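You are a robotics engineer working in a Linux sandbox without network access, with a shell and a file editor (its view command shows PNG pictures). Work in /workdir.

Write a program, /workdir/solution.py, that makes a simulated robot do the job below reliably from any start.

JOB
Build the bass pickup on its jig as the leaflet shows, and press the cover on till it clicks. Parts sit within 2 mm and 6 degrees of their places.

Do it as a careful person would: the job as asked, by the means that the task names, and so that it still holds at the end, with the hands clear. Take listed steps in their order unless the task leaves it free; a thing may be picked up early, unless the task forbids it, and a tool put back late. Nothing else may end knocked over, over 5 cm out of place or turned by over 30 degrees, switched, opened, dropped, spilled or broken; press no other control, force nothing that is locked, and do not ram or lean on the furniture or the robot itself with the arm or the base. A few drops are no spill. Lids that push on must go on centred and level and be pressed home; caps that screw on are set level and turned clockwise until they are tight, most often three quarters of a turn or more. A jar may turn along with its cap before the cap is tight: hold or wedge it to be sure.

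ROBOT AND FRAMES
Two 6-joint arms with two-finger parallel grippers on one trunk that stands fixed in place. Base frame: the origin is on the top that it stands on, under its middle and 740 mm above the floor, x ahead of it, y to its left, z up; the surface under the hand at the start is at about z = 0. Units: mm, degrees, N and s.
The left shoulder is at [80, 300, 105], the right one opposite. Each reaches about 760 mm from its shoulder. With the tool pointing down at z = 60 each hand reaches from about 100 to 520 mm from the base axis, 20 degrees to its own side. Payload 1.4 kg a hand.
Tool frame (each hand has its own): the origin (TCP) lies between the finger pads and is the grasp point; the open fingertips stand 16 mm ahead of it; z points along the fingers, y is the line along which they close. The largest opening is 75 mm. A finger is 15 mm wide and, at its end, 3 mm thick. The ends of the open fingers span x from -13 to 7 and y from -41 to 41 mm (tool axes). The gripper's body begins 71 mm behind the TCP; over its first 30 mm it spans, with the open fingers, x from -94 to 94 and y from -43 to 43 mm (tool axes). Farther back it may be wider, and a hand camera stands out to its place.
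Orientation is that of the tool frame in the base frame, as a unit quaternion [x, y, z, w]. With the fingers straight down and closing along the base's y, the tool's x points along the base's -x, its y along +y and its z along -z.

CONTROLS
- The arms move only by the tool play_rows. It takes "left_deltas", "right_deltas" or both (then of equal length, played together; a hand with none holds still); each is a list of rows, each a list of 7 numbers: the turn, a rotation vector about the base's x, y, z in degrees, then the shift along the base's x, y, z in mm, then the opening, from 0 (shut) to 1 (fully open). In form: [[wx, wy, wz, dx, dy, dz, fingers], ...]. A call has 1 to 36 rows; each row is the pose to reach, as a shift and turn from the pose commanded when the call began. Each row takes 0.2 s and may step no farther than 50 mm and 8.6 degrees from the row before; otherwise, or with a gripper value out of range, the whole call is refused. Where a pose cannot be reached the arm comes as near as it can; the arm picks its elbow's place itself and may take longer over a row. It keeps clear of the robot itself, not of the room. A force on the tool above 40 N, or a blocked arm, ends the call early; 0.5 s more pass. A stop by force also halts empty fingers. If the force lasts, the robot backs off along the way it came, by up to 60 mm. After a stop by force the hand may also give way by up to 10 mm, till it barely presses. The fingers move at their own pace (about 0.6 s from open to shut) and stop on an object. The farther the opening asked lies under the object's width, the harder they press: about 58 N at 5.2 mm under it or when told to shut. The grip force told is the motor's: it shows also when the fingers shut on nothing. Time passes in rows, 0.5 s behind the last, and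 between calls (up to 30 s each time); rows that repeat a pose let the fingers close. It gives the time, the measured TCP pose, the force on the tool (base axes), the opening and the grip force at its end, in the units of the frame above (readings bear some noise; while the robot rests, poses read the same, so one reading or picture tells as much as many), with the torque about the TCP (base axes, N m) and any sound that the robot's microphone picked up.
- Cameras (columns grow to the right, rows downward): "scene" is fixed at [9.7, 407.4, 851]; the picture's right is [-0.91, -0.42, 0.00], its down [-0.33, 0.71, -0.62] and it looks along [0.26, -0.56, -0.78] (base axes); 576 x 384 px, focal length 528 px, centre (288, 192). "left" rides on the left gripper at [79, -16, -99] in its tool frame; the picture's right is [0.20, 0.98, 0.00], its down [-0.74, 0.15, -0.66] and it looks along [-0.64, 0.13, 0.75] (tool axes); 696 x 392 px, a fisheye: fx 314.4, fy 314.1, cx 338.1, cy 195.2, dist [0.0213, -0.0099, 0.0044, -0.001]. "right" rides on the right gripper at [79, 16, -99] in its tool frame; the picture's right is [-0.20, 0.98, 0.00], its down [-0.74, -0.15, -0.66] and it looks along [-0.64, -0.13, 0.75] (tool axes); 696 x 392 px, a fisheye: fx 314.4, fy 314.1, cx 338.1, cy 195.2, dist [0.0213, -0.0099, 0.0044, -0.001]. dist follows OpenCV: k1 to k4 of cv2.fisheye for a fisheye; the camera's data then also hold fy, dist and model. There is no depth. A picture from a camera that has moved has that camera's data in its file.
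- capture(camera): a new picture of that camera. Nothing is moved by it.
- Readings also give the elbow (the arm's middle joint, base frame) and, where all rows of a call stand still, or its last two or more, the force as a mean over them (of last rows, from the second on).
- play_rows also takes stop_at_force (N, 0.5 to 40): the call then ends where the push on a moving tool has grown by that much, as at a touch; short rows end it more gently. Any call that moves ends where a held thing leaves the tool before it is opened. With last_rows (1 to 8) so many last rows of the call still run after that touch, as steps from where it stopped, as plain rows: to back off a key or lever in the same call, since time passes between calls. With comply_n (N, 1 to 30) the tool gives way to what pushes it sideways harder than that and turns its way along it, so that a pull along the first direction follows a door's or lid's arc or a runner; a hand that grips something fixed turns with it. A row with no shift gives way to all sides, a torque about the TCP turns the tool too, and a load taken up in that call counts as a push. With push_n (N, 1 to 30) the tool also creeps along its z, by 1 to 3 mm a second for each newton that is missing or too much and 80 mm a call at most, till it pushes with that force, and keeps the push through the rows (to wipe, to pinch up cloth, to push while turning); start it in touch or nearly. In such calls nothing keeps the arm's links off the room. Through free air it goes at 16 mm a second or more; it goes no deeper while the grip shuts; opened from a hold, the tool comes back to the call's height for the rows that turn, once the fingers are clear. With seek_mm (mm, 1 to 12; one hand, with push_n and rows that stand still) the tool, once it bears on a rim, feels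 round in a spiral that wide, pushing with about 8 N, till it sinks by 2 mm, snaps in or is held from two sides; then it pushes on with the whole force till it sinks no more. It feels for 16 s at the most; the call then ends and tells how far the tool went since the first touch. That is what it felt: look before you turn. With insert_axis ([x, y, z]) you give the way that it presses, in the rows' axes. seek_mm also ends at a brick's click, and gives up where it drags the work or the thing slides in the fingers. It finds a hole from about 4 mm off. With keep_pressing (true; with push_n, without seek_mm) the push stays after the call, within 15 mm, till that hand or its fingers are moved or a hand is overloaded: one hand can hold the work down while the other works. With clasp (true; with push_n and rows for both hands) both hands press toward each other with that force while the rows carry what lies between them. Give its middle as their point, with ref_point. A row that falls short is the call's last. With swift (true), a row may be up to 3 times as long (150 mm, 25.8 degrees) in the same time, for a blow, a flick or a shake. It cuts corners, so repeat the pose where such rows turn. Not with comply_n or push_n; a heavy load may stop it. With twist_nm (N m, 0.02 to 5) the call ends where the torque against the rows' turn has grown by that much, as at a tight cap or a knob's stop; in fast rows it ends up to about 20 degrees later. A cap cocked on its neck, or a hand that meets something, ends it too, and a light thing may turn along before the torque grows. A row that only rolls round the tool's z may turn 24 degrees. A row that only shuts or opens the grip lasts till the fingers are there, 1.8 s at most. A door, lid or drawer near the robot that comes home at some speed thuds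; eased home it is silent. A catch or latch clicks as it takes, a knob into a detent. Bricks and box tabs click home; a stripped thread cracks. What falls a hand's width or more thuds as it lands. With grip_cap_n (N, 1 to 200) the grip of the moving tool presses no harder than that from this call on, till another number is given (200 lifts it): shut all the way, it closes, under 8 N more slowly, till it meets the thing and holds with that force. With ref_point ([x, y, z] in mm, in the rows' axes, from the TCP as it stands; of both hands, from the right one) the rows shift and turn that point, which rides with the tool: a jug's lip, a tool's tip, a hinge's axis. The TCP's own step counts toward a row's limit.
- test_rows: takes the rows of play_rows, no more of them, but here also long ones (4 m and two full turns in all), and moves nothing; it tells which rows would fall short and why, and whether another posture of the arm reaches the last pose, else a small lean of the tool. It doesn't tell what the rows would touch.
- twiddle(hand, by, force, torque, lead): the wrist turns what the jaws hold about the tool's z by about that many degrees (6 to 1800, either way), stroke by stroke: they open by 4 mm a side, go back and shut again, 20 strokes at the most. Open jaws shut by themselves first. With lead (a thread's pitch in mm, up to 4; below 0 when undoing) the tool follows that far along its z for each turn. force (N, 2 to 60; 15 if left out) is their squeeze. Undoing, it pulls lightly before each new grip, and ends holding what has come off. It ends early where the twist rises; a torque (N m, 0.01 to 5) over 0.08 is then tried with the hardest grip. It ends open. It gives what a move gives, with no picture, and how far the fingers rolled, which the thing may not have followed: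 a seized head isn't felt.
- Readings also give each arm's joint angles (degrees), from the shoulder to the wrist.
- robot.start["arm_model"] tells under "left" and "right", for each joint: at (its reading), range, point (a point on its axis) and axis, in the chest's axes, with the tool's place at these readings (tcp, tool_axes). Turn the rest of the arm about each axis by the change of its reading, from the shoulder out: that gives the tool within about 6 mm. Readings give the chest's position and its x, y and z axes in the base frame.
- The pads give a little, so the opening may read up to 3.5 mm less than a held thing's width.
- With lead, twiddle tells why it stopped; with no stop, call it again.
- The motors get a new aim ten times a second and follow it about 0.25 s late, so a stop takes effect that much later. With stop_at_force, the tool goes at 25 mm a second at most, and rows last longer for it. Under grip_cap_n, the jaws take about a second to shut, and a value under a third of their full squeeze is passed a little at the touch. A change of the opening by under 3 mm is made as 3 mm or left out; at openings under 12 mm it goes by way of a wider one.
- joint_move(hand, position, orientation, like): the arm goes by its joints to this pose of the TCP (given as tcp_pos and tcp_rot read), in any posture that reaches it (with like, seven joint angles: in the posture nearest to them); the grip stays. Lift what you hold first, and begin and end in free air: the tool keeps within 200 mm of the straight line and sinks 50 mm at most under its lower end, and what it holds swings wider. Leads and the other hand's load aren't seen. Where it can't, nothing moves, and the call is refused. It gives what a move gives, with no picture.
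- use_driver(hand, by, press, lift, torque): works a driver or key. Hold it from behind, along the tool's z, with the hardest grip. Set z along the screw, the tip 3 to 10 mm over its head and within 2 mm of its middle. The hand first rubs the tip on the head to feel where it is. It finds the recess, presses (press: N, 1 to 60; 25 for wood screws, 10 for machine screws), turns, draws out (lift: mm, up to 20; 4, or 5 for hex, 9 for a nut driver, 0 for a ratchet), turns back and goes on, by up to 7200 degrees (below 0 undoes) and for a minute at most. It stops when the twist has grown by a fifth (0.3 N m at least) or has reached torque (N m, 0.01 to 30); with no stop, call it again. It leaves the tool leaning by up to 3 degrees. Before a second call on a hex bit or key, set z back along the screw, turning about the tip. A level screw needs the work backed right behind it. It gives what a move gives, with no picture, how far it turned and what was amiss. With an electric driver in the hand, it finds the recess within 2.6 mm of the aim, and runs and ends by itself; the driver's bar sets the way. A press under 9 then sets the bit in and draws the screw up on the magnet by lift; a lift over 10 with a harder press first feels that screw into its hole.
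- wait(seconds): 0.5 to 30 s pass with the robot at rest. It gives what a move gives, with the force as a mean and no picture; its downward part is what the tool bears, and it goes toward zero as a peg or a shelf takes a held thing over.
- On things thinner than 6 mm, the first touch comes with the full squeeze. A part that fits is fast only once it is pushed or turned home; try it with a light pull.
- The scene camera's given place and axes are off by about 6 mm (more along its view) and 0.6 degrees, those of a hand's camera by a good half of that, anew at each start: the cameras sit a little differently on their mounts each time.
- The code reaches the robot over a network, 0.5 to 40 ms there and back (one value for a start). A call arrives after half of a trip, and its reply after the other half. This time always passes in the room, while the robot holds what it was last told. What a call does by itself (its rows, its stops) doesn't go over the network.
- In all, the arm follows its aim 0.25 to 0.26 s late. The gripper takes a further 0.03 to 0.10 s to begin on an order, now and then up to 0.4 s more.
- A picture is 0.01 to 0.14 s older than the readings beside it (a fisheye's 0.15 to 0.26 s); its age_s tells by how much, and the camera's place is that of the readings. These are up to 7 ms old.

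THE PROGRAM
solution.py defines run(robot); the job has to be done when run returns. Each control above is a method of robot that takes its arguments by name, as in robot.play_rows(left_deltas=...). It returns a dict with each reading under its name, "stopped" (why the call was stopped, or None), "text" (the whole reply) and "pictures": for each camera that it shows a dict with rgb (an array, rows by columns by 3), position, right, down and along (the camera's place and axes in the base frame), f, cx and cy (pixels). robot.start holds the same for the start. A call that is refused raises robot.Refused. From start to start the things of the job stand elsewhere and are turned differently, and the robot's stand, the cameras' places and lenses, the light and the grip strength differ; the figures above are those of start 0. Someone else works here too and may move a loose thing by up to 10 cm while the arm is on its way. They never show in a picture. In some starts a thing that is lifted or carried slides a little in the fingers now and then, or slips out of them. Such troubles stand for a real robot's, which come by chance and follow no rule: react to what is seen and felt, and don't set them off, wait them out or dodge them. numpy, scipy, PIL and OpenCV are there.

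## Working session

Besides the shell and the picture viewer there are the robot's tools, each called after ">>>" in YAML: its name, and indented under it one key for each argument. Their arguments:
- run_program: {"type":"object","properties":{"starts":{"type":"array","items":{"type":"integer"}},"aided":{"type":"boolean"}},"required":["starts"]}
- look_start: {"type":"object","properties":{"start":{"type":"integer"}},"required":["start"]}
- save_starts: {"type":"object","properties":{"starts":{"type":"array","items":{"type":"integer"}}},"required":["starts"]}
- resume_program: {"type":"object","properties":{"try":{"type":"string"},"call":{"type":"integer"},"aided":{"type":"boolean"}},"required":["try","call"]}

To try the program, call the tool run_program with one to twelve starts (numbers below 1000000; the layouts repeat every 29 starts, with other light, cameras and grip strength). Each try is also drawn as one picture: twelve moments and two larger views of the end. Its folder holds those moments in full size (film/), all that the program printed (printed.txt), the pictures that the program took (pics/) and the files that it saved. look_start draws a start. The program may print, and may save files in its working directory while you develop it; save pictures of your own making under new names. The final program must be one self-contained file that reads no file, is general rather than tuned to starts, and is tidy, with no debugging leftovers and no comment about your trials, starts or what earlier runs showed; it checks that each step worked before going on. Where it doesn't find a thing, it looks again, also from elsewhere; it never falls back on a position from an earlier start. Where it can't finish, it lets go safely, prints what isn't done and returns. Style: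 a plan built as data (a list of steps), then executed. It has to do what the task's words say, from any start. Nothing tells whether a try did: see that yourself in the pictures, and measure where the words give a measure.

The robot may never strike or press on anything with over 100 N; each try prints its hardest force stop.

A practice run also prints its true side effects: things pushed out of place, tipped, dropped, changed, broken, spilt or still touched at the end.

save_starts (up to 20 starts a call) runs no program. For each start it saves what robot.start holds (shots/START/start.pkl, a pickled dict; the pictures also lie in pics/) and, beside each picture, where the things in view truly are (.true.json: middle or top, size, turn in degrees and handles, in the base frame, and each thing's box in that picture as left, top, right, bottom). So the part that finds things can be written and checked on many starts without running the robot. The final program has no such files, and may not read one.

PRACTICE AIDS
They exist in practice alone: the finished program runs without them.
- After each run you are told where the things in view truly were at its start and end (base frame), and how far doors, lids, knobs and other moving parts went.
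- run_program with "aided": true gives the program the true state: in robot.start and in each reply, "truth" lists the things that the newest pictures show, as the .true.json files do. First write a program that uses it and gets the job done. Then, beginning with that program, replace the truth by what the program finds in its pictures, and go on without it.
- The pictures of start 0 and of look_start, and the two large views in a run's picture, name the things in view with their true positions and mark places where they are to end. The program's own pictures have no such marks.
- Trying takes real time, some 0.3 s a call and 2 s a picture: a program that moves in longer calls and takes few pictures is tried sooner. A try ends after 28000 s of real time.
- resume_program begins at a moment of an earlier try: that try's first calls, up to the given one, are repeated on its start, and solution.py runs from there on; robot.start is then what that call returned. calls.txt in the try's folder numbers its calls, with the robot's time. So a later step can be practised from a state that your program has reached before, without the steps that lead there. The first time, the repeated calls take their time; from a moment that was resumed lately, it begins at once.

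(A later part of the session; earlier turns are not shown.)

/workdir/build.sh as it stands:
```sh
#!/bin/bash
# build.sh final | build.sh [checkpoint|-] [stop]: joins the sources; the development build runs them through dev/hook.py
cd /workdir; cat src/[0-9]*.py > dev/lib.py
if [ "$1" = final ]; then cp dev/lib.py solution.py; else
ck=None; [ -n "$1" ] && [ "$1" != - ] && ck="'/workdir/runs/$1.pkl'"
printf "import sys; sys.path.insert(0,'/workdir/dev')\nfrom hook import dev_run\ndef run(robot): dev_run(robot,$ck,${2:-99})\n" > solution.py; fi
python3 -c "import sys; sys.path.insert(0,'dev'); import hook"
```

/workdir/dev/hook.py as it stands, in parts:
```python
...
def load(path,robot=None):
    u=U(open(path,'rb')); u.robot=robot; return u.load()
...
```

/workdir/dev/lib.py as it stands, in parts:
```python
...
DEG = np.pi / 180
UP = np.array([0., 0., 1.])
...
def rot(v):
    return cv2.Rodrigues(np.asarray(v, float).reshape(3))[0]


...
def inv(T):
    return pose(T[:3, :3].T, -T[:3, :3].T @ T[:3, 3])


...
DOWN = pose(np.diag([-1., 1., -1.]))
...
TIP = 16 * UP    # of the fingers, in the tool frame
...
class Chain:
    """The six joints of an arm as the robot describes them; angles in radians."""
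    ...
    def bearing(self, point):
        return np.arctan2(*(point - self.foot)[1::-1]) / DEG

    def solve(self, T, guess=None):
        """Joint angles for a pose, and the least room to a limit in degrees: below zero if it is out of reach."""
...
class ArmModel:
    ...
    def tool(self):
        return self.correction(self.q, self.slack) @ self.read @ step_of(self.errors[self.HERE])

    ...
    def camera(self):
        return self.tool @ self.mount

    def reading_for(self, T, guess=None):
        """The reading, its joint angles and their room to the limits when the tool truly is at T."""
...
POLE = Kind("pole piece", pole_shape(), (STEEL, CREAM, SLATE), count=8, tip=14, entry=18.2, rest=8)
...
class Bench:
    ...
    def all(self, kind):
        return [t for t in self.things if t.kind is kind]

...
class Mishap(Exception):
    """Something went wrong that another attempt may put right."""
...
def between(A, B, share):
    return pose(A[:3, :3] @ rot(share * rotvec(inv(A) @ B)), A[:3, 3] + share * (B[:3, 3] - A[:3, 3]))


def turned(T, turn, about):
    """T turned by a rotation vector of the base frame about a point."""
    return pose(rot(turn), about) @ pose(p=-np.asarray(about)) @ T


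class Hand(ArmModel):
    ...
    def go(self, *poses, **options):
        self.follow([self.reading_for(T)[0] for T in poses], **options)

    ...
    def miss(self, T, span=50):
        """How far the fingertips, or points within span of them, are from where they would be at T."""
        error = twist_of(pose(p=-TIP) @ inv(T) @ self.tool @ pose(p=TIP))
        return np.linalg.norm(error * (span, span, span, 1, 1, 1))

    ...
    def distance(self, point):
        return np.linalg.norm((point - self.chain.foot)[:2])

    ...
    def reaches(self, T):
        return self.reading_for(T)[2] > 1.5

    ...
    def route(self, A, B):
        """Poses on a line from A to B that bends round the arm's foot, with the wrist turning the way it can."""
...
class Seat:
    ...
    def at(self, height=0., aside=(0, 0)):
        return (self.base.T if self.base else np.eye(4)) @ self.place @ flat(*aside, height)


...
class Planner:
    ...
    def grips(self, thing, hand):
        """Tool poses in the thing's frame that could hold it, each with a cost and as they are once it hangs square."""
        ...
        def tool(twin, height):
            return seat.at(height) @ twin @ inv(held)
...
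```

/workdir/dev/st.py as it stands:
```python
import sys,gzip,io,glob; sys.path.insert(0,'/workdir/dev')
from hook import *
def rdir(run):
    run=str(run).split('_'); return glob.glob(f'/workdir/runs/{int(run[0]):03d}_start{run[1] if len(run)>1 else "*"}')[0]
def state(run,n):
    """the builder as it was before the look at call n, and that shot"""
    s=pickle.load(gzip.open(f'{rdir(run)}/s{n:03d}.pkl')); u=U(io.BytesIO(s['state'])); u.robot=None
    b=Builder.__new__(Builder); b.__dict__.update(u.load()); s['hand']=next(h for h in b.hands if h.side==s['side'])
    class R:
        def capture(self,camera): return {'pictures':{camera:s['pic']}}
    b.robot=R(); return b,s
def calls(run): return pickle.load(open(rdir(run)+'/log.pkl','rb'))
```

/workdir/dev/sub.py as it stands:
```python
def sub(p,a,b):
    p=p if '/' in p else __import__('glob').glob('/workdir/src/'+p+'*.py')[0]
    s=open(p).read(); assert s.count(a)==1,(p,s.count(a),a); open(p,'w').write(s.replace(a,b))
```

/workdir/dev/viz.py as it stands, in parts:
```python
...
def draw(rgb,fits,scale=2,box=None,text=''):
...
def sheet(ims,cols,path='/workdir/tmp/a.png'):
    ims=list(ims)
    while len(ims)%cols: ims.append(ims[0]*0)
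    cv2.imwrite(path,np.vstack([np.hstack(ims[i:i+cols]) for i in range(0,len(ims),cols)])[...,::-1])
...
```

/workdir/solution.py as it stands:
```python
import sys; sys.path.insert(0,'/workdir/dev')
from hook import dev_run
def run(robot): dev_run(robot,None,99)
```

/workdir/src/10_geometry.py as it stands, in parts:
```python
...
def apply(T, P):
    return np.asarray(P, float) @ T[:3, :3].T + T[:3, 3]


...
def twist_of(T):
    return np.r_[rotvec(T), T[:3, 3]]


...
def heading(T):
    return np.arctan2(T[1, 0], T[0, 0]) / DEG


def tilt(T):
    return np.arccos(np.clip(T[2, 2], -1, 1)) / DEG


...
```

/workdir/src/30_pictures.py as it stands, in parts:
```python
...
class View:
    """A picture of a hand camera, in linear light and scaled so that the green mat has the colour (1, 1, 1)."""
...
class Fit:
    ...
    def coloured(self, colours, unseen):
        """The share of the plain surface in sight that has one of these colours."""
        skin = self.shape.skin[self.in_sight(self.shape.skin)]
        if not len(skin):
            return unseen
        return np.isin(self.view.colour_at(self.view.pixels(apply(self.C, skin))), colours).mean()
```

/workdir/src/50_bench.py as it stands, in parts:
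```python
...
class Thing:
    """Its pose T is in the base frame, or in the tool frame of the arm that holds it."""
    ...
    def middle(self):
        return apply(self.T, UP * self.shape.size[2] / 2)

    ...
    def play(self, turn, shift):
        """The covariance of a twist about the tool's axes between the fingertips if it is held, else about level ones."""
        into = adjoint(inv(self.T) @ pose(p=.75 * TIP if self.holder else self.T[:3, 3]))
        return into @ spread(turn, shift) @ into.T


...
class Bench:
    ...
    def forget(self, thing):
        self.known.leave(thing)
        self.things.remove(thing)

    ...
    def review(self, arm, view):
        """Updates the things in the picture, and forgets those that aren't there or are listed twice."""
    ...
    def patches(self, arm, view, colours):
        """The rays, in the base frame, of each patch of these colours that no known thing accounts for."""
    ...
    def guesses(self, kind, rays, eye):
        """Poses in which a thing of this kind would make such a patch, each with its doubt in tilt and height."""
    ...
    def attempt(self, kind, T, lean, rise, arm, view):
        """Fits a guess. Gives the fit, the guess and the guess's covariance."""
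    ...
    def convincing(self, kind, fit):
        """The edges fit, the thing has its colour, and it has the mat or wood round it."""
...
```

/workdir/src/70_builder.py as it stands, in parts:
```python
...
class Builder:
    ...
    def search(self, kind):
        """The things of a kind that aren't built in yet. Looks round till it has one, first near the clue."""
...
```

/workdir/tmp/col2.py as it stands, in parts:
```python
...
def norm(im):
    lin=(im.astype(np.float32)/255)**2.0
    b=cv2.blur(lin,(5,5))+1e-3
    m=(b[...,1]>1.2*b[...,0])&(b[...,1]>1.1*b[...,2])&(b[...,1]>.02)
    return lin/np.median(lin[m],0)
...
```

```bash
cd /workdir; python3 - <<'E'
import sys; sys.path.insert(0,'dev')
from st import *
L=calls(13)
for i,(n,kw,r) in enumerate(L):
    ks=[k for k in r if 'reach' in k]
    if ks or r.get('stopped'):
        print(i+1,n,[len(v) for k,v in kw.items() if 'deltas' in k],[(k,str(r[k])[:260]) for k in ks],r.get('stopped'))
        last=r
print(list(last.keys()))
for i,(n,kw,r) in enumerate(L):
    if any('reach' in k for k in r): print(r['text']); break
E
head -c 5000 runs/013_start3/dev.txt
```

```text
28 play_rows [10] [('right hand out of reach, approached as far as the arm can', "row 8 (row 8: the arm would meet the robot's body; short by 9.0 mm and 3.0 degrees)")] None
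352 play_rows [19] [('right hand out of reach, approached as far as the arm can', 'row 1 (row 1: joint 4 at its end (1 is at the shoulder); short by 6.0 mm and 1.0 degrees)')] None
354 play_rows [33] [('right hand out of reach, approached as far as the arm can', 'row 1 (row 1: joint 4 at its end (1 is at the shoulder); short by 30.0 mm and 4.0 degrees)')] None
356 play_rows [26] [('right hand out of reach, approached as far as the arm can', "row 1 (row 1: the arm can't take that pose from this posture; short by 30.0 mm and 4.0 degrees)")] None
364 play_rows [2] [('right hand out of reach, approached as far as the arm can', 'row 1 (row 1: joint 4 at its end (1 is at the shoulder); short by 21.0 mm and 6.0 degrees)')] None
365 play_rows [2] [('right hand out of reach, approached as far as the arm can', 'row 1 (row 1: joint 4 at its end (1 is at the shoulder); short by 9.0 mm and 3.0 degrees)')] None
366 play_rows [2] [('right hand out of reach, approached as far as the arm can', 'row 1 (row 1: joint 4 at its end (1 is at the shoulder); short by 3.0 mm and 2.0 degrees)')] None
369 play_rows [21] [('right hand out of reach, approached as far as the arm can', 'row 5 (row 5: joint 4 at its end (1 is at the shoulder); short by 7.0 mm and 3.0 degrees)')] None
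370 play_rows [3] [('right hand out of reach, approached as far as the arm can', 'row 1 (row 1: joint 4 at its end (1 is at the shoulder); short by 1.0 mm and 3.0 degrees)')] None
387 play_rows [30] [('right hand out of reach, approached as far as the arm can', 'row 25 (row 25: joint 4 at its end (1 is at the shoulder); short by 7.0 mm and 3.0 degrees)')] None
411 play_rows [18] [('right hand out of reach, approached as far as the arm can', 'row 13 (row 13: joint 6 at its end (1 is at the shoulder); short by 23.0 mm and 1.0 degrees)')] None
413 play_rows [35] [('right hand out of reach, approached as far as the arm can', 'row 1 (row 1: joint 6 at its end (1 is at the shoulder); short by 15.0 mm and 7.0 degrees)')] None
429 play_rows [18] [('right hand out of reach, approached as far as the arm can', 'row 1 (row 1: joint 6 at its end (1 is at the shoulder); short by 9.0 mm and 5.0 degrees)')] None
430 play_rows [12] [('right hand out of reach, approached as far as the arm can', 'row 1 (row 1: joint 6 at its end (1 is at the shoulder); short by 13.0 mm and 8.0 degrees)')] None
458 play_rows [28] [('right hand out of reach, approached as far as the arm can', 'row 1 (row 1: joint 6 at its end (1 is at the shoulder); short by 10.0 mm and 6.0 degrees)')] None
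460 play_rows [36] [('right hand out of reach, approached as far as the arm can', 'row 1 (row 1: joint 6 at its end (1 is at the shoulder); short by 4.0 mm and 8.0 degrees)')] None
463 play_rows [33] [('right hand out of reach, approached as far as the arm can', 'row 6 (row 6: joint 6 at its end (1 is at the shoulder); short by 3.0 mm and 5.0 degrees)')] None
465 play_rows [36] [('right hand out of reach, approached as far as the arm can', 'row 1 (row 1: joint 6 at its end (1 is at the shoulder); short by 6.0 mm and 8.0 degrees)')] None
475 play_rows [2] [] stopped in row 2 (right hand): the force on the tool passed its limit at 44 N (the readings are from after the stop); the commanded pose is now the measured one
['stopped', 'text', 'time', 'left_tcp_pos', 'left_tcp_rot', 'left_ft_force', 'left_torque', 'left_grip_width', 'left_gripper_force', 'left_joint angles', 'left_elbow', 'right_tcp_pos', 'right_tcp_rot', 'right_ft_force', 'right_torque', 'right_grip_width', 'right_gripper_force', 'right_joint angles', 'right_elbow', "right joints allow a turn about the tool's z of", 'chest position', 'chest axes', 'stops so far', 'stopped in row 2 (right hand)']
time: 40.2
left_tcp_pos: [210.7, 382.3, 122.3]
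left_tcp_rot: [-0.265, 0.964, -0.008, -0.028]
left_ft_force: [1.4, -0.2, 1.5]
left_torque: [-0.04, 0.04, -0.02]
left_grip_width: 74.9
left_gripper_force: 0.0
left_joint angles: [-29.2, -9.4, 0.0, 114.4, 78.2, 89.8, 1.5]
left_elbow: [40.0, 289.2, 366.2]
right_tcp_pos: [57.2, -116.4, 125.0]
right_tcp_rot: [-0.69, 0.715, -0.088, -0.074]
right_ft_force: [0.7, -0.6, -0.8]
right_torque: [0.03, 0.03, 0.02]
right_grip_width: 74.9
right_gripper_force: 0.1
right_joint angles: [90.8, 2.1, 0.0, 106.1, 84.9, 90.7, 2.9]
right_elbow: [60.0, -270.0, 369.1]
right hand out of reach, approached as far as the arm can: row 8 (row 8: the arm would meet the robot's body; short by 9.0 mm and 3.0 degrees)
right joints allow a turn about the tool's z of: [90.0, -100.0]
chest position: [0.1, -0.0, 105.0]
chest axes: [[1.0, 0.0, 0.0], [0.0, 1.0, 0.0], [0.0, 0.0, 1.0]]
0 STEP 0 survey () t0
1   look l 0.3s co97 ba100 po78 po94 +cove@471,113,11 +bar@368,235,18 +pole@372,155,11 +pole@415,22,11
3   look l 0.4s ba86 ji96 st100 ba95 po88 +jig@336,52,10 +stan@318,237,2 +base@224,23,-1 +pole@238,142,11
5   look l 0.3s ba86 ji96 st98 ba95 po70 po81 +pole@113,-17,11
7   look l 0.3s co90 ba71 ji96 st100 ba94 po91 po94
9   look l 0.4s co99 po94 ji96 ba96 po81 co100 +coil@174,-170,6
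11   look l 0.4s co99 ba73 po91 ji95 st100 ba79 po71 co100 co100 po88 +coil@389,-146,6 +pole@434,-48,11
13   look l 0.4s co99 ba81 po84 po94 ji96 st100 co100 po85 ra100 +rack@290,-139,8
15   look l 0.2s co97 ba100 po75 po94 ji97 st100
17   look l 0.1s 
19   look l 0.5s 
21   look l 0.2s co89 ba73 po91 st100
23   look r 0.3s co100 po91 po97 po88 po94 +pole@447,-107,11 +pole@476,-194,11 +pole@521,-93,11
25   look r 0.1s ji98 ba97 co100 ra100
27   look r 0.1s ji96 po94 co100 ra100
29   look r 0.1s ji93 po94 co100 co100 ra100
31   look r 0.2s co99 ba93 po97 ji99 st98 ba96 po94 po71 co100 ra100
33   look r 0.2s co99 po94 ji96 st96 ba68 po94 co100 ra100 po91 po91 po81
35   look r 0.2s co100 ba88 po97 ji98 st97 co100 ra100 po88 po88 po91
37   look r 0.1s co100 po91 po94 po88 po97
38 jig 334,52,9.6 y90 t0 h13; stand 317,237,2.4 y0 t0 h10; rack 290,-138,7.9 y90 t0 h7; base  221,26,1.1 y99 t0 h8; cover 466,113,10.7 y70 t0 h10; coil 171,-170,6.0 y55 t0 h5; coil 389,-146,6.0 y113 t0 h8; bar 364,237,18.2 y90 t0 h10; pole  367,157,11.1 y-27 t0 h5; pole  407,23,11.1 y6 t0 h7; pole  236,143,11.1 y8 t0 h5; pole  113,-16,10.9 y37 t0 h7; pole  434,-48,11.0 y-25 t0 h4; pole  446,-107,11.1 y-10 t0 h4; pole  476,-194,11.0 y23 t0 h4; pole  521,-94,11.1 y-1 t0 h4
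38 STEP 1 clear_jig () t54.0
38 STEP 2 fit ('base plate',) t54.0
38 TAKE base plate [221.  26.   1.] t0 left r318 grip [ 0.  0. 16.] [  0.   0. 180.] 68.5
40   look l 0.2s co98 po91 ji98 ba94 po85 po56 ra100
48   look l 0.2s po89 ji98 ba77 po91 po77
52   look l 0.2s co96 po89 ji100 *ba70 po97 po72 ra97
52   held w 54.4 [ 0.8 -0.3  0.4  0.2  0.2 -0.2]
52 PUT base plate on jig
54   look l 0.2s co100 po81 ji96 *ba78 po82 co100 ra100 po62
57   lower [0 0] -0.0,-1.1,13.5/1 2.0,-1.9,8.7/-1 F -1.5
58   look l 0.2s co100 po77 ji93 *ba70 po92 co100 ra100
68   lower [0 0] 1.6,-1.0,8.6/-1 1.5,-0.9,8.6/-1 0.9,-0.5,8.3/-1 0.1,-0.1,8.0/-1 0.5,0.4,6.5/-1 -0.2,-0.2,5.9/-1 -0.5,0.0,3.2/-1 -0.6,0.3,0.9/1 -0.7,0.2,0.7/4 -0.7,0.3,0.6/7 F 4.6
72   look l 0.3s co100 po80 ji91 ba78 po87 co100 ra100
72   SEATED True 0.78 [-0.3 -0.3  0.2 -0.1  0.1 -0.1] [([328.0, 50.0, 29.0], 90.0, 0)]
72 STEP 3 fit ('bar',) tNone
72 TAKE bar [364. 237.  18.] t0 left r310 grip [ 0.  0. 18.] [  0.   0. 180.] 31.7
74   look l 0.2s ba92 po97 po94 ji97 st88 ba92 po94
82   look l 0.2s ba100 po83 ji97 st88 po97
85   look l 0.2s *ba95 po94 ji95 st90 po94
85   held w 18.2 [ 0.6 -0.5  0.4  0.   0.3 -0.4]
85 PUT bar on base plate
87   look l 0.2s co100 *ba93 po85 ji95 ba93 po93 co100 po84 po59
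89   lower [0 0] 0.2,0.4,7.0/-0 F 0.1
90   look l 0.2s co100 *ba90 po85 ji98 ba87 po87 po57
99   lower [0 0] -0.2,-0.8,6.2/0 0.9,0.3,3.7/-1 0.2,0.9,3.6/-0 0.2,0.9,2.8/-1 -1.0,-0.5,2.0/-1 -0.3,0.2,0.2/0 -0.4,0.1,-0.1/4 -0.5,0.1,-0.2/7 -0.6,-0.0,-0.5/10 F 6.3
103   lower [0 0] -0.6,-0.2,-0.8/13 -0.6,-0.1,-0.9/17 -0.7,-0.3,-1.0/20 F 11.0
107   look l 0.3s co100 ba92 po73 ji94 ba80 po94 po66
107   SEATED True 0.92 [-0.7  0.  -0.6 -0.   0.3 -0.1] [([328.0, 50.0, 26.0], -90.0, 0)]
107 STEP 4 fit ('first coil',) tNone
107 TAKE coil [ 388. -146.    6.] t0 right r363 grip [ 0.  0. 18.] [0. 0. 0.] 32.0
110   look r 0.2s ba94 po100 ji98 ba98 co100 co100 ra100 po100 po87 po91
115   look r 0.2s ji97 co100 co98 ra100 po97 po94 po91
118   look r 0.2s co100 *co96 ra99 po100 po97 po88
118   held w 18.6 [-0.1  0.9  1.6  0.1 -0.2 -0.2]
118 PUT coil on base plate
120   look r 0.2s co100 po84 ji90 st92 ba99 po100 *co94 po88
121   lower [0 0]  F 1.3
122   look r 0.2s co99 ba100 po94 ji93 st95 ba98 po100 *co88 po91
132   lower [0 0] -1.0,0.9,10.0/-5 0.2,0.3,9.9/-5 -0.3,0.3,8.4/-5 0.2,0.5,8.1/-4 -0.2,0.6,6.4/-4 0.3,0.2,3.9/-3 0.4,0.1,2.3/-1 0.1,0.1,-0.2/0 0.2,0.1,-0.4/4 0.2,0.2,-0.6/7 F 4.4
136   look r 0.2s co100 ba89 po87 ji94 st97 ba90 po100 co87 po84
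136   SEATED True 0.87 [ 0.5 -0.3 -0.4 -0.6 -0.6  0. ] [([313.0, 50.0, 35.0], 90.0, 0)]
136 STEP 5 fit ('second coil',) tNone
136 TAKE coil [ 171. -170.    6.] t0 right r170 grip [ 0.  0. 18.] [0. 0. 0.] 32.0
138   look r 0.2s ji97 po100 co100 ra100
143   look r 0.2s po100 co97 ra97
146   look r 0.2s po100 *co86 ra100
146   held w 18.6 [ 1.1  1.   0.  -0.   0.1  0. ]
146 PUT coil on base plate
148   look r 0.3s co100 ba99 po85 ji94 st100 ba81 po100 *co89 co100 po89
152   lower [0 0] -0.9,1.3,13.6/-1 -0.5,0.7,13.0/-0 0.1,0.3,12.7/1 F -0.3
153   look r 0.3s co100 po89 po87 ji94 st95 ba73 po100 *co91 co99 po77
161   lower [0 0] -0.6,0.3,8.5/-2 -1.0,0.4,6.1/-4 -0.4,0.3,2.5/-4 -0.5,0.1,0.6/-2 -0.6,0.2,0.2/1 -0.5,0.1,0.0/4 -0.5,0.0,-0.2/8 -0.5,0.1,-0.4/11 F 5.0
165   look r 0.3s co100 po97 po75 ji96 st98 po100 
```

```bash
cd /workdir; python3 - <<'E'
import sys; sys.path.insert(0,'dev')
from st import *
L=calls(13)
b,s=state(13,349)
h=b.hands[1]
print(h.chain.limits/DEG, h.chain.at/DEG); print(h.chain.axes, h.chain.points)
for i,(n,kw,r) in enumerate(L):
    ks=[k for k in r if 'reach' in k]
    if ks:
        print(i+1,str(r[ks[0]])[:60],r['right_joint angles'],r['right_tcp_pos'],r.get("right joints allow a turn about the tool's z of"))
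st=pickle.load(open('shots/3/start.pkl','rb')); print(st['arm_model']['right'])
E
```

```text
[[-148.  173.]
 [ -88.  118.]
 [   2.  175.]
 [ -88.   88.]
 [   2.  178.]
 [-118.  118.]] [ 0.42 26.48 73.77 81.43 89.62  0.36]
[[ 0.    0.    1.  ]
 [-0.01  1.    0.  ]
 [-0.01  1.    0.  ]
 [-0.01  1.    0.  ]
 [-1.   -0.01  0.03]
 [-0.03  0.01 -1.  ]] [[  60.1 -300.    64.1]
 [  80.1 -299.8  105. ]
 [ 197.8 -299.   341.3]
 [ 449.6 -297.1  356.8]
 [ 486.9 -296.9  281.6]
 [ 446.4 -296.9  247.5]]
28 row 8 (row 8: the arm would meet the robot's body; short by  [90.8, 2.1, 0.0, 106.1, 84.9, 90.7, 2.9] [57.2, -116.4, 125.0] [90.0, -100.0]
352 row 1 (row 1: joint 4 at its end (1 is at the shoulder); sho [23.9, 61.5, 0.0, 17.4, 82.0, 90.5, 3.9] [533.1, -88.8, 95.5] [110.0, -120.0]
354 row 1 (row 1: joint 4 at its end (1 is at the shoulder); sho [23.9, 64.7, 0.0, 13.8, 85.1, 90.6, 3.9] [528.2, -91.6, 82.8] [110.0, -120.0]
356 row 1 (row 1: the arm can't take that pose from this posture [23.8, 62.1, 0.0, 16.8, 83.8, 90.5, 4.3] [527.8, -92.0, 92.2] [110.0, -120.0]
364 row 1 (row 1: joint 4 at its end (1 is at the shoulder); sho [20.9, 64.0, 0.0, 24.9, 81.7, 91.8, 76.6] [542.2, -76.0, 45.8] [40.0, 0.0]
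365 row 1 (row 1: joint 4 at its end (1 is at the shoulder); sho [21.0, 63.9, 0.0, 27.6, 83.0, 91.7, 76.5] [528.6, -79.7, 33.5] [40.0, 0.0]
366 row 1 (row 1: joint 4 at its end (1 is at the shoulder); sho [21.0, 64.0, 0.0, 28.5, 83.3, 91.7, 76.5] [525.0, -81.3, 28.9] [40.0, 0.0]
369 row 5 (row 5: joint 4 at its end (1 is at the shoulder); sho [21.0, 65.9, 0.0, 16.0, 83.5, 89.2, 41.8] [537.6, -82.9, 66.3] [70.0, 0.0]
370 row 1 (row 1: joint 4 at its end (1 is at the shoulder); sho [21.3, 65.1, 0.0, 16.7, 82.3, 89.2, 38.9] [539.4, -80.7, 70.3] [80.0, 0.0]
387 row 25 (row 25: joint 4 at its end (1 is at the shoulder); s [42.4, 58.4, 0.0, 28.7, 85.2, 88.9, 8.4] [404.7, 28.2, 71.6] [110.0, -130.0]
411 row 13 (row 13: joint 6 at its end (1 is at the shoulder); s [37.3, 26.9, 0.0, 76.3, 67.4, 88.5, 117.6] [392.3, 7.5, 109.8] [0.0, -240.0]
413 row 1 (row 1: joint 6 at its end (1 is at the shoulder); sho [37.0, 26.7, 0.0, 76.3, 67.4, 88.6, 117.6] [394.1, 6.1, 111.5] [0.0, -240.0]
429 row 1 (row 1: joint 6 at its end (1 is at the shoulder); sho [36.9, 27.7, 0.0, 77.5, 65.2, 88.2, 117.5] [396.6, 8.4, 99.8] [0.0, -240.0]
430 row 1 (row 1: joint 6 at its end (1 is at the shoulder); sho [36.8, 27.9, 0.0, 77.2, 65.3, 88.3, 117.6] [398.9, 8.1, 100.2] [0.0, -240.0]
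458 row 1 (row 1: joint 6 at its end (1 is at the shoulder); sho [35.8, 27.7, 0.0, 79.5, 62.6, 86.6, 117.7] [401.9, 6.4, 93.1] [0.0, -240.0]
460 row 1 (row 1: joint 6 at its end (1 is at the shoulder); sho [35.5, 27.6, 0.0, 79.7, 62.5, 86.5, 117.5] [403.1, 4.6, 92.9] [0.0, -240.0]
463 row 6 (row 6: joint 6 at its end (1 is at the shoulder); sho [33.0, 25.3, 0.0, 86.9, 54.5, 80.5, 117.4] [406.0, 2.9, 86.2] [0.0, -240.0]
465 row 1 (row 1: joint 6 at its end (1 is at the shoulder); sho [32.7, 25.6, 0.0, 86.4, 55.2, 80.5, 117.7] [407.2, 1.7, 85.9] [0.0, -240.0]
{'at': [0.42, 26.48, 0.0, 73.77, 81.43, 89.62, 0.36], 'range': [[-148.0, 173.0], [-88.0, 118.0], [0.0, 0.0], [2.0, 175.0], [-88.0, 88.0], [2.0, 178.0], [-118.0, 118.0]], 'point': [[60.0, -300.0, -40.9], [80.0, -299.8, 0.0], [80.0, -299.8, 0.0], [197.7, -299.0, 236.3], [449.5, -297.1, 251.8], [486.8, -296.9, 176.6], [446.3, -296.9, 142.5]], 'axis': [[0.0, 0.0, 1.0], [-0.0073, 1.0, 0.0], [0.0, 0.0, 0.0], [-0.0073, 1.0, 0.0], [-0.0073, 1.0, 0.0], [-0.9995, -0.0073, 0.0294], [-0.0294, 0.0065, -0.9995]], 'slides': [False, False, False, False, False, False, False], 'tcp': [398.4, -296.1, 12.9], 'tool_axes': [[-0.9996, -0.001, 0.0294], [-0.0008, 1.0, 0.0065], [-0.0294, 0.0065, -0.9995]]}
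```

```bash
cd /workdir; python3 - <<'E'
import sys; sys.path.insert(0,'dev')
from sub import sub
sub('10','import itertools\n','import itertools\nimport re\n')
sub('40','''    JOINTS = [0, 1, 3, 4, 5, 6]
''','''    JOINTS = [0, 1, 3, 4, 5, 6]
    MARGINS = np.array([(5, -5), (5, -5), (24, -5), (3, -3), (5, -5), (7, -7)]) * DEG
''')
sub('40','''        self.points = apply(chest''','''        self.limits += self.MARGINS
        self.points = apply(chest''')
sub('40','''        """Joint angles for a pose, and the least room to a limit in degrees: below zero if it is out of reach."""''','''        """Joint angles for a pose, or None."""''')
sub('40','''                return q, min((q - self.limits[:, 0]).min(), (self.limits[:, 1] - q).min()) / DEG''','''                return q''')
sub('40','''        return q, -90.
''','''        return None

    def allows(self, q):
        return q is not None and (q > self.limits[:, 0]).all() and (q < self.limits[:, 1]).all()
''')
sub('40','''        q = self.chain.solve(read, np.array(reply[self.side + "_joint angles"])[Chain.JOINTS] * DEG)[0]
''','''        told = np.array(reply[self.side + "_joint angles"])[Chain.JOINTS] * DEG
        q = self.chain.solve(read, told)
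        if q is None or np.abs(q - told).max() > 4 * DEG:
            q = told
''')
sub('40','''        """The reading, its joint angles and their room to the limits when the tool truly is at T."""''','''        """The reading and its joint angles, or None for these, when the tool truly is at T."""''')
sub('40','''            guess, room = self.chain.solve(read, guess)
            if room == -90:
                break''','''            guess = self.chain.solve(read, guess)
            if guess is None:
                break''')
sub('40','return read, guess, room','return read, guess')
sub('60','''        """Plays a row for each aim."""
        while aims:
''','''        """Plays a row for each aim till one falls short. Gives the number of those that were reached."""
        reached = 0
        while aims:
''')
sub('60','''                raise Mishap(f"the {self.side} arm stopped ({reply['stopped']})")
''','''                raise Mishap(f"the {self.side} arm stopped ({reply['stopped']})")
            short = re.search(r"out of reach.*?row (\\d+)", reply["text"])
            if short:
                self.aim = self.read
                return reached + int(short[1]) - 1
            reached += len(rows)
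        return reached
''')
sub('60','''        """Goes through the aims in straight lines, at most pace mm a row."""
        rows = [self.aim]
        for T in aims:
            start, twist = rows[-1], twist_of(inv(rows[-1]) @ T)
            n = int(max(np.linalg.norm(twist[3:]) / pace, np.linalg.norm(twist[:3]) / DEG / 8)) + 1
            rows += [between(start, T, (i + 1) / n) for i in range(n)]
        self.play(rows[1:] + rows[-1:], **options)
''','''        """Goes through the aims in straight lines, at most pace mm a row, and leaves out those that it can't reach."""
        while aims:
            rows, ends = [self.aim], []
            for T in aims:
                start, twist = rows[-1], twist_of(inv(rows[-1]) @ T)
                n = int(max(np.linalg.norm(twist[3:]) / pace, np.linalg.norm(twist[:3]) / DEG / 8)) + 1
                rows += [between(start, T, (i + 1) / n) for i in range(n)]
                ends.append(len(rows) - 1)
            reached = self.play(rows[1:] + rows[-1:], **options)
            aims = aims[np.searchsorted(ends, reached, "right") + 1:]
''')
sub('60','''        """How far the wrist is turned from straight at T, in degrees."""
        return abs((heading(T @ DOWN) - self.chain.bearing(T[:3, 3]) + 180) % 360 - 180)
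''','''        """How far the wrist is turned from straight at T, in degrees."""
        return (heading(T @ DOWN) - self.chain.bearing(T[:3, 3]) + 180) % 360 - 180
''')
sub('60','return self.reading_for(T)[2] > 1.5','return self.chain.allows(self.reading_for(T)[1])')
sub('60','''        """T, with the fingers leaning outward as far as the wrist needs to get there."""
        axis = rot(UP * self.chain.bearing(T[:3, 3]) * DEG) @ (0, -1, 0)
        leaning = (turned(T, axis * lean * DEG, apply(T, TIP)) for lean in range(0, 45, 4))
        return next((L for L in leaning if self.reaches(L)), T)
''','''        """T, with the fingers leaning outward and the wrist turned back as far as the arm needs to get there."""
        axis, back = rot(UP * self.chain.bearing(T[:3, 3]) * DEG) @ (0, -1, 0), -UP * np.sign(self.twist(T))
        changes = sorted(itertools.product(range(0, 49, 4), (0, 6, 15, 30)), key=lambda c: c[0] + 2 * c[1])
        tip = apply(T, TIP)
        poses = (turned(turned(T, back * turn * DEG, tip), axis * lean * DEG, tip) for lean, turn in changes)
        return next(filter(self.reaches, poses), T)
''')
sub('60','''        self.go(A, *self.route(A, B), T, pace=32)''','''        self.go(A, *self.route(A, B), T, pace=32)
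        if self.miss(T) > 35:
            raise Mishap(f"the {self.side} arm doesn't get there")''')
E
grep -n "twist(" src/70_builder.py; grep -n "solve(" src/*.py dev/hook.py
```

```text
58:        for twin in sorted(seat.twins, key=lambda twin: hand.twist(tool(twin, 0))):
60:            if low[2, 2] < -.55 and hand.twist(low) < 125 and hand.reaches(tool(twin, seat.entry + 6)):
67:        options = [(cost + hand.distance(thing.middle) / 40 + hand.twist(thing.T @ grip) / 15, hand, grip, square)
69:                   for cost, grip, square in self.grips(thing, hand) if hand.twist(thing.T @ grip) < 125]
src/30_pictures.py:159:                x = np.linalg.solve(H + prior, J.T @ (w * offset) - prior @ so_far)
src/40_filter.py:40:        correction = cross @ np.linalg.solve(cov, outcome)
src/40_filter.py:41:        self.cov -= cross @ information @ np.linalg.solve(np.eye(len(cov)) + cov @ information, cross.T)
src/40_filter.py:48:        self.learn(G, cov, cov @ np.linalg.solve(cov + noise, value), np.linalg.inv(noise))
src/40_filter.py:79:    def solve(self, T, guess=None):
src/40_filter.py:95:            change = np.linalg.solve(J.T @ J + 10 * np.eye(6), J.T @ error)
src/40_filter.py:130:        q = self.chain.solve(read, told)
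src/40_filter.py:174:            guess = self.chain.solve(read, guess)
```

```bash
cd /workdir; sed -n '/^3[34][0-9] STEP/,$p' runs/013_start3/dev.txt | cut -c1-170 | head -70
```

```text
336 STEP 11 fit ('pole piece 6',) tNone
336 TAKE pole piece [521. -94.  11.] t0 right r505 grip [ 0.  0. 30.] [  0.   0. 125.] 22.5
338   look r 0.2s co100 ji100 ra99 po90
349   look r 0.2s ji92 ra100 po77 po54!
349 PRINT Trying again: the pole piece isn't where it was.
349 RECOVER
351   look r 0.5s co99 po91 +pole@523,-93,11
351 TAKE pole piece [113. -17.  11.] t1 right r288 grip [ 0.  0. 30.] [ 0.  0. 42.] 22.5
353   look r 0.2s co96 po90
353 PRINT Trying again: the pole piece isn't where it was.
353 RECOVER
355   look r 0.4s co25! po78
355 TAKE pole piece [507. -99.  11.] t0 right r490 grip [ 0.  0. 30.] [  0.   0. -60.] 22.5
357   look r 0.8s co99 po88
368   look r 0.8s po80 po78 +pole@781,-73,5t90 -pole@529,-89,11
368 PRINT Trying again: the pole piece isn't where it was.
368 RECOVER
371   look r 0.5s po19!
371 TAKE pole piece [ 476. -194.   11.] t0 right r429 grip [ 0.  0. 30.] [  0.   0. -11.] 22.5
373   look r 0.7s po87 po73 +pole@506,-99,11 -pole@781,-73,5t90
382   look r 0.3s po84 po72
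386   look r 0.5s po51! po84 +pole@806,-115,5t90
386   held w 8.0 [ 1.3 -0.3  1.5 -0.1 -0.4 -0.2]
386 PUT pole piece on coil
388   look r 0.6s co99 ji17? st54! co99 co96 po72 +pole@493,-91,11 -pole@500,-104,11
393   lower [0 0] -2.0,2.5,28.1/-15 -0.8,2.8,26.7/-14 -0.1,1.1,23.3/-15 -0.2,0.6,20.0/-16 F 0.1
394   look r 0.3s co99 ji92 ba64 co97 co97
404   lower [0 0] -0.1,0.5,22.5/-13 0.4,-0.3,22.0/-12 0.6,-0.5,21.0/-12 -0.0,0.0,19.1/-12 -0.7,0.7,17.2/-13 -0.4,0.3,17.1/-12 -0.6,0.4,13.9/-12 -0.3,0.1,9.0/-14 -0.4,0.1,
408   look r 0.4s co97 ji97 st96 co100 co100 -pole@496,-91,11
408   SEATED True 0.95 [ 0.1  0.1 -1.  -0.1  0.1 -0. ] [([343.0, 40.0, 34.0], 57.0, 0)]
408 STEP 12 fit ('pole piece 7',) tNone
408 PRINT Trying again: no hand gets at the pole piece.
408 RECOVER
410   look r 0.6s co100 ji95 co100 ra100
412   look r 0.6s ji85 ba89 co98 co98 ra100 po97 +pole@114,-17,11
412 TAKE pole piece [114. -17.  11.] t0 right r288 grip [ 0.  0. 30.] [ 0.  0. 74.] 22.5
414   look r 0.6s ji64 ba93 co100 co100 ra98 po97
424   look r 0.7s co83 ji95 ba74 co100 co100 ra100 po78
428   look r 0.6s ji84 ba97 co99 co100 ra100 *po100 po79 +pole@303,-12,13t90
428   held w 8.0 [-0.  -0.1  1.2  3.2 -1.2  1.5]
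428 PUT pole piece on coil
431   look r 0.2s ji96 ba92 co99 co100 ra100 *po93 po84
434   lower [0 0] -1.3,-1.4,23.5/11 -1.3,0.5,18.8/9 F -1.0
435   look r 0.3s co100 ji97 ba84 co100 co100 ra99 *po93 po41!
453   lower [0 0] -1.4,-0.1,17.6/7 -0.8,-0.0,17.4/8 -0.7,-0.1,17.2/8 -0.5,-0.3,17.4/8 1.7,-0.1,19.1/11 1.7,-0.1,19.1/12 1.5,0.1,18.9/12 1.5,0.1,18.9/12 1.4,0.2,18.8/13 -0
457   look r 0.2s ji97 ba97 co100 co100 ra100 po84
457   SEATED True 0.91 [-0.  -0.1 -0.7  0.1 -0.  -0. ] [([343.0, 59.0, 34.0], -48.0, 0)]
457 STEP 13 fit ('pole piece 8',) tNone
457 PRINT Trying again: no hand gets at the pole piece.
457 RECOVER
459   look r 0.7s ji86 ba95 co96 co100 ra100 po71 +pole@310,-7,24t90
459 TAKE pole piece [310.  -7.  24.] t90 right r385 grip [-13.   0.   1.] [  -0. -130.   -0.] 22.5
462   look r 0.7s co100 ji37? co100 co75 ra100 po78 +pole@581,-135,5t90 -pole@310,-7,24t90
462 PRINT Trying again: the pole piece isn't where it was.
462 RECOVER
464   look r 0.2s ji88 ba93 co100 co100
464 TAKE pole piece [ 581. -135.    5.] t90 right r546 grip [-13.  -0.  21.] [-76.  -0. 163.] 16.5
467   look r 0.2s ji90 ba93 co100 co100 ra100 po56
475   HEARD None STOP stopped in row 2 (right hand): the force on the tool passed its limit at 44 N (the readings are from after the stop); the commanded pose is now the 
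475 PRINT Trying again: the right arm stopped (stopped in row 2 (right hand): the force on the tool passed its limit at 44 N (the readings are from after the stop); the c
475 RECOVER
477   look r 0.2s po41!
477 TAKE pole piece [ 580. -135.    5.] t90 right r545 grip [-13.  -0.  21.] [-76.  -0. 163.] 22.5
479   look r 0.4s  -pole@580,-135,5t90
479 PRINT Trying again: the pole piece isn't where it was.
479 RECOVER
481   look r 0.4s 
483   look r 0.6s ra100
485   look r 0.6s co99 ji92 st97 ba85 co100 co100 ra100 po72 +pole@498,-102,11
485 TAKE pole piece [ 498. -102.   11.] t0 right r481 grip [ 0.  0. 30.] [ 0.  0. 51.] 22.5
```

```bash
cd /workdir; python3 - <<'E'
import sys; sys.path.insert(0,'dev')
from sub import sub
sub('70','key=lambda twin: hand.twist(tool(twin, 0))','key=lambda twin: abs(hand.twist(tool(twin, 0)))')
sub('70','hand.twist(low) < 125','abs(hand.twist(low)) < 125')
sub('70','''        options = [(cost + hand.distance(thing.middle) / 40 + hand.twist(thing.T @ grip) / 15, hand, grip, square)
                   for hand in self.hands if max(hand.distance(thing.middle), hand.distance(seat.at()[:3, 3])) < 625
                   for cost, grip, square in self.grips(thing, hand) if hand.twist(thing.T @ grip) < 125]''',
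'''        options = [(cost + hand.distance(thing.middle) / 40 + (hand.twist(thing.T @ grip) / 35) ** 2, hand, grip, square)
                   for hand in self.hands if max(hand.distance(thing.middle), hand.distance(seat.at()[:3, 3])) < 625
                   for cost, grip, square in self.grips(thing, hand) if abs(hand.twist(thing.T @ grip)) < 125]''')
E
./build.sh
cat > dev/pd.py <<'E'
# pd.py run n [kind]: what discovery makes of a shot
from st import *
run,n=sys.argv[1],int(sys.argv[2]); kind=getattr(lib,sys.argv[3]) if len(sys.argv)>3 else POLE
b,s=state(run,n); h=s['hand']; v=View(s['pic']); h.mounts.append(inv(h.read)@v.given)
for t in list(b.bench.things):
    if t.kind is kind and t.loose: b.bench.forget(t)
b.bench.review(h,v); fits=[]
for rays in list(b.bench.patches(h,v,kind.colours)):
    eye=h.camera[:3,3]; g=(eye-rays*eye[2]/rays[:,2:])[:,:2]; G=list(b.bench.guesses(kind,rays,eye))
    print('patch',len(rays),g.mean(0).round(),np.round(cv2.minAreaRect(g.astype(np.float32))[1]),len(G))
    for guess in G:
        f,T,_=b.bench.attempt(kind,*guess,h,v); t=Thing(kind,h.camera@f.C); ok=b.bench.convincing(kind,f)
        print('   ',t.middle.round(),'tilt %.0f'%tilt(t.T),'share %.2f exp %.2f n %d col %.2f'%(f.share,f.exposed,len(f.points),f.coloured(kind.colours,.5)),ok); fits.append(f)
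sheet([draw(s['pic']['rgb'],fits,2),cv2.resize(PAL[v.colours],None,fx=2,fy=2,interpolation=0)[::-1,::-1]],1)
E
cd dev; for n in 371 373 382 481 483 487; do echo == $n; python3 pd.py 13 $n; done; python3 pd.py 13 371 >/dev/null
```

```text
== 371
patch 230 [680.  14.] [520. 469.] 0
patch 482 [ 513. -100.] [26. 12.] 2
    [500. -96.  11.] tilt 0 share 0.45 exp 0.82 n 28 col 1.00 False
    [512. -98.   5.] tilt 90 share 0.61 exp 0.97 n 37 col 1.00 False
patch 488 [ 483. -212.] [11. 34.] 2
    [ 480. -197.   11.] tilt 0 share 0.75 exp 0.81 n 29 col 1.00 True
    [ 482. -209.    5.] tilt 90 share 0.55 exp 0.81 n 29 col 1.00 False
patch 60 [773. 169.] [22. 12.] 0
patch 57 [761. 143.] [21. 11.] 2
    [757. 140.  11.] tilt 0 share 0.45 exp 0.97 n 35 col 1.00 False
    [758. 146.   5.] tilt 90 share 0.51 exp 0.81 n 29 col 0.75 False
patch 62 [750. 121.] [19. 11.] 2
    [745. 119.  11.] tilt 0 share 0.47 exp 0.97 n 35 col 0.75 False
    [737. 103.   5.] tilt 90 share 0.56 exp 0.81 n 29 col 1.00 False
patch 63 [740.  99.] [18. 10.] 2
    [740.  96.  11.] tilt 0 share 0.50 exp 0.94 n 34 col 1.00 False
    [732. 104.   5.] tilt 90 share 0.71 exp 0.81 n 29 col 1.00 False
patch 58 [822. 180.] [29. 13.] 0
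patch 62 [807. 153.] [26. 12.] 0
patch 67 [792. 126.] [24. 13.] 0
patch 68 [779. 102.] [22. 12.] 2
    [747.  89.  11.] tilt 0 share 0.47 exp 0.97 n 35 col 0.50 False
    [780.  97.   5.] tilt 90 share 0.48 exp 0.82 n 28 col 1.00 False
patch 64 [676. -64.] [ 7. 14.] 2
    [643. -62.  11.] tilt 0 share 0.55 exp 0.81 n 29 col 1.00 False
    [679. -66.   5.] tilt 90 share 0.51 exp 0.81 n 29 col 1.00 False
patch 361 [ 487. -363.] [65. 54.] 0
patch 50 [677. -81.] [ 6. 10.] 2
    [643. -77.  11.] tilt 0 share 0.57 exp 0.81 n 29 col 0.75 False
    [678. -85.   5.] tilt 90 share 0.44 exp 0.81 n 29 col 1.00 False
patch 54 [733. -85.] [ 7. 16.] 2
    [713. -84.  11.] tilt 0 share 0.50 exp 0.89 n 34 col 0.25 False
    [733. -84.   5.] tilt 90 share 0.62 exp 0.81 n 29 col 1.00 False
patch 303 [ 586. -395.] [354. 107.] 0
patch 45 [ 622. -466.] [10. 26.] 0
patch 72 [ 664. -566.] [15. 69.] 0
== 373
patch 347 [510. -97.] [27. 11.] 2
    [506. -99.  11.] tilt 0 share 0.73 exp 0.82 n 28 col 1.00 True
    [510. -97.   5.] tilt 90 share 0.56 exp 0.92 n 33 col 1.00 False
patch 203 [651. -52.] [417. 181.] 0
patch 342 [ 481. -201.] [11. 22.] 2
    [ 477. -194.   11.] tilt 0 share 0.78 exp 0.82 n 28 col 1.00 True
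    [ 479. -195.    5.] tilt 90 share 0.59 exp 0.92 n 33 col 0.00 False
patch 117 [ 411. -281.] [ 6. 14.] 2
    [ 412. -272.   11.] tilt 0 share 0.45 exp 0.81 n 29 col 0.00 False
    [ 409. -279.    5.] tilt 90 share 0.67 exp 1.00 n 36 col 0.00 False
patch 470 [ 446. -354.] [136.  47.] 0
patch 118 [684.  -9.] [21. 10.] 2
    [664. -18.  11.] tilt 0 share 0.25 exp 0.94 n 34 col 0.00 False
    [675. -21.   5.] tilt 90 share 0.54 exp 0.89 n 32 col 1.00 False
patch 495 [ 572. -207.] [17. 72.] 0
patch 108 [684. -26.] [21. 10.] 2
    [663. -36.  11.] tilt 0 share 0.33 exp 0.94 n 34 col 0.00 False
    [684. -29.   5.] tilt 90 share 0.46 exp 0.81 n 30 col 1.00 False
patch 28 [ 472. -281.] [3. 5.] 0
patch 108 [684. -44.] [21. 10.] 2
    [664. -52.  11.] tilt 0 share 0.34 exp 0.94 n 34 col 0.00 False
    [684. -49.   5.] tilt 90 share 0.41 exp 0.81 n 29 col 1.00 False
patch 106 [751.  17.] [31. 12.] 2
    [733.   8.  11.] tilt 0 share 0.42 exp 0.95 n 36 col 0.00 False
    [746.  11.   5.] tilt 90 share 0.71 exp 0.82 n 28 col 1.00 False
patch 114 [685. -61.] [20. 10.] 2
    [666. -67.  11.] tilt 0 share 0.46 exp 0.92 n 33 col 0.00 False
    [685. -65.   5.] tilt 90 share 0.48 exp 0.81 n 29 col 1.00 False
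patch 108 [751.  -4.] [30. 12.] 2
    [733. -12.  11.] tilt 0 share 0.45 exp 0.95 n 36 col 0.00 False
    [747.  -9.   5.] tilt 90 share 0.75 exp 0.82 n 28 col 1.00 False
patch 114 [752. -25.] [30. 12.] 2
    [727. -35.  11.] tilt 0 share 0.47 exp 0.94 n 34 col 0.00 False
    [746. -27.   5.] tilt 90 share 0.67 exp 0.82 n 28 col 1.00 False
patch 111 [751. -47.] [31. 12.] 2
    [734. -52.  11.] tilt 0 share 0.57 exp 0.94 n 34 col 0.00 False
    [747. -49.   5.] tilt 90 share 0.67 exp 0.82 n 28 col 1.00 False
patch 86 [ 635. -285.] [56. 76.] 0
== 382
patch 68 [ 401. -279.] [5. 4.] 0
patch 101 [ 409. -277.] [5. 8.] 2
    [ 408. -273.   11.] tilt 0 share 0.37 exp 0.81 n 29 col 0.00 False
    [ 407. -284.    5.] tilt 90 share 0.47 exp 0.63 n 24 col 0.50 False
patch 471 [ 444. -351.] [ 45. 138.] 0
patch 348 [512. -94.] [31. 11.] 2
    [ 500. -104.   11.] tilt 0 share 0.66 exp 0.81 n 29 col 1.00 False
    [513. -95.   5.] tilt 90 share 0.65 exp 0.81 n 29 col 1.00 False
patch 316 [ 490. -197.] [12. 38.] 2
    [ 476. -193.   11.] tilt 0 share 0.85 exp 0.81 n 30 col 1.00 True
    [ 486. -196.    5.] tilt 90 share 0.45 exp 0.81 n 29 col 1.00 False
patch 99 [ 463. -280.] [7. 8.] 0
patch 236 [620. -25.] [320. 157.] 0
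patch 69 [ 470. -277.] [ 4. 10.] 0
patch 256 [ 581. -462.] [ 67. 298.] 0
== 481
patch 203 [ 688. -135.] [766. 500.] 0
patch 224 [ 650. -440.] [16. 61.] 2
    [ 645. -425.   11.] tilt 0 share 0.51 exp 0.95 n 36 col 0.00 False
    [ 651. -437.    5.] tilt 90 share 0.76 exp 0.81 n 29 col 1.00 False
patch 73 [663. -33.] [16.  7.] 2
    [649. -51.  11.] tilt 0 share 0.55 exp 0.39 n 14 col 0.50 False
    [662. -46.   5.] tilt 90 share 0.67 exp 0.44 n 16 col 1.00 False
patch 84 [665. -16.] [17.  7.] 2
    [649. -27.  11.] tilt 0 share 0.29 exp 0.89 n 33 col 0.00 False
    [657. -29.   5.] tilt 90 share 0.63 exp 0.81 n 29 col 1.00 False
patch 85 [664.   1.] [18.  8.] 2
    [649. -11.  11.] tilt 0 share 0.57 exp 0.95 n 35 col 0.00 False
    [658. -12.   5.] tilt 90 share 0.57 exp 0.81 n 29 col 1.00 False
patch 21 [713.  10.] [15.  3.] 0
patch 80 [717.  30.] [24.  9.] 2
    [699.  16.  11.] tilt 0 share 0.50 exp 0.94 n 34 col 0.00 False
    [716.  27.   5.] tilt 90 share 0.55 exp 0.82 n 28 col 1.00 False
patch 38 [724. 180.] [26.  8.] 0
patch 34 [733. 206.] [25.  8.] 0
patch 30 [745. 237.] [30.  7.] 0
patch 33 [756. 268.] [31.  9.] 0
patch 35 [761. 202.] [28.  8.] 0
patch 44 [ 789. -411.] [ 6. 38.] 0
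patch 157 [ 884. -352.] [31. 62.] 0
patch 32 [ 956. -401.] [ 9. 36.] 0
== 483
patch 242 [750. -62.] [214. 657.] 0
patch 407 [ 511. -100.] [26. 12.] 2
    [504. -92.  11.] tilt 0 share 0.60 exp 0.82 n 28 col 1.00 False
    [508. -95.   5.] tilt 90 share 0.55 exp 0.95 n 36 col 0.75 False
patch 28 [ 283. -221.] [4. 6.] 0
patch 51 [663. -59.] [12.  7.] 2
    [632. -56.  11.] tilt 0 share 0.56 exp 0.81 n 29 col 1.00 False
    [660. -65.   5.] tilt 90 share 0.49 exp 0.86 n 31 col 1.00 False
patch 54 [663. -73.] [ 7. 14.] 2
    [632. -69.  11.] tilt 0 share 0.49 exp 0.81 n 29 col 1.00 False
    [667. -76.   5.] tilt 90 share 0.51 exp 0.81 n 29 col 0.75 False
patch 178 [ 624. -352.] [234. 206.] 0
patch 57 [704. -60.] [10. 14.] 2
    [684. -59.  11.] tilt 0 share 0.43 exp 0.89 n 32 col 0.00 False
    [706. -64.   5.] tilt 90 share 0.45 exp 0.81 n 29 col 1.00 False
patch 45 [664. -88.] [ 7. 11.] 2
    [632. -82.  11.] tilt 0 share 0.36 exp 0.79 n 30 col 0.75 False
    [666. -90.   5.] tilt 90 share 0.44 exp 0.81 n 29 col 1.00 False
patch 55 [704. -76.] [10. 15.] 2
    [684. -75.  11.] tilt 0 share 0.49 exp 0.92 n 33 col 0.00 False
    [701. -68.   5.] tilt 90 share 0.60 exp 0.81 n 29 col 1.00 False
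patch 49 [ 663. -103.] [ 7. 12.] 2
    [632. -95.  11.] tilt 0 share 0.37 exp 0.81 n 29 col 1.00 False
    [ 666. -106.    5.] tilt 90 share 0.49 exp 0.81 n 29 col 0.75 False
patch 52 [705. -92.] [ 8. 16.] 2
    [684. -90.  11.] tilt 0 share 0.38 exp 0.89 n 34 col 0.00 False
    [700. -84.   5.] tilt 90 share 0.56 exp 0.81 n 29 col 1.00 False
patch 52 [ 704. -108.] [ 8. 16.] 2
    [ 668. -103.   11.] tilt 0 share 0.47 exp 0.89 n 32 col 1.00 False
    [ 701. -100.    5.] tilt 90 share 0.62 exp 0.81 n 29 col 1.00 False
patch 124 [ 323. -363.] [19. 20.] 2
    [ 322. -342.   11.] tilt 0 share 0.51 exp 0.92 n 33 col 0.00 False
    [ 323. -344.    5.] tilt 90 share 0.63 exp 0.81 n 29 col 0.25 False
patch 200 [ 495. -354.] [37. 54.] 0
patch 39 [ 612. -425.] [ 9. 18.] 0
patch 30 [ 649. -434.] [10. 17.] 0
== 487
patch 235 [737. -59.] [358. 466.] 0
patch 364 [508. -95.] [26. 12.] 2
    [ 510. -106.   11.] tilt 0 share 0.60 exp 0.81 n 29 col 1.00 False
    [509. -98.   5.] tilt 90 share 0.54 exp 0.97 n 35 col 1.00 False
patch 75 [289.  -7.] [ 8. 17.] 4
    [327. -38.  20.] tilt 0 share 0.44 exp 0.89 n 34 col 0.00 False
    [317. -26.  13.] tilt 90 share 0.52 exp 0.89 n 32 col 0.00 False
    [315. -25.  11.] tilt 0 share 0.51 exp 0.79 n 30 col 0.00 False
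    [304. -30.   5.] tilt 90 share 0.49 exp 0.61 n 22 col 0.00 False
patch 65 [357.  -7.] [ 8. 10.] 4
    [377. -30.  20.] tilt 0 share 0.46 exp 0.86 n 31 col 0.00 False
    [372. -17.  13.] tilt 90 share 0.71 exp 0.81 n 29 col 0.50 False
    [370. -19.  11.] tilt 0 share 0.43 exp 0.74 n 28 col 0.00 False
    [361. -13.   5.] tilt 90 share 0.00 exp 0.11 n 4 col 0.50 False
patch 35 [314.  27.] [ 6. 10.] 6
    [325.   7.  20.] tilt 0 share 0.63 exp 0.44 n 16 col 0.00 False
    [328.   8.  13.] tilt 90 share 0.00 exp 0.00 n 0 col 0.50 False
    [366. -47.  52.] tilt 0 share 0.50 exp 0.92 n 34 col 0.00 False
    [368. -32.  46.] tilt 90 share 0.74 exp 0.83 n 29 col 0.00 False
    [343. -13.  33.] tilt 0 share 0.58 exp 0.94 n 34 col 0.00 False
    [351.  -7.  27.] tilt 90 share 0.51 exp 0.82 n 28 col 0.00 False
patch 49 [654. -33.] [12.  6.] 2
    [628. -56.  11.] tilt 0 share 0.55 exp 0.86 n 31 col 1.00 False
    [654. -29.   5.] tilt 90 share 0.56 exp 0.82 n 28 col 0.75 False
patch 25 [732. -36.] [11.  4.] 2
    [712. -53.  11.] tilt 0 share 0.56 exp 0.94 n 34 col 0.50 False
    [733. -38.   5.] tilt 90 share 0.70 exp 0.81 n 30 col 0.75 True
patch 44 [700.  -6.] [14.  6.] 2
    [687. -16.  11.] tilt 0 share 0.37 exp 0.92 n 35 col 0.00 False
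    [701.  -5.   5.] tilt 90 share 0.51 exp 0.82 n 28 col 1.00 False
patch 49 [355. 149.] [ 8. 21.] 4
    [374. 109.  19.] tilt 0 share 0.54 exp 0.95 n 36 col 0.00 False
    [373. 114.  13.] tilt 90 share 0.53 exp 0.82 n 28 col 0.25 False
    [355. 130.  11.] tilt 0 share 0.65 exp 0.61 n 22 col 0.00 False
    [361. 143.   5.] tilt 90 share 0.62 exp 0.24 n 8 col 0.50 False
```

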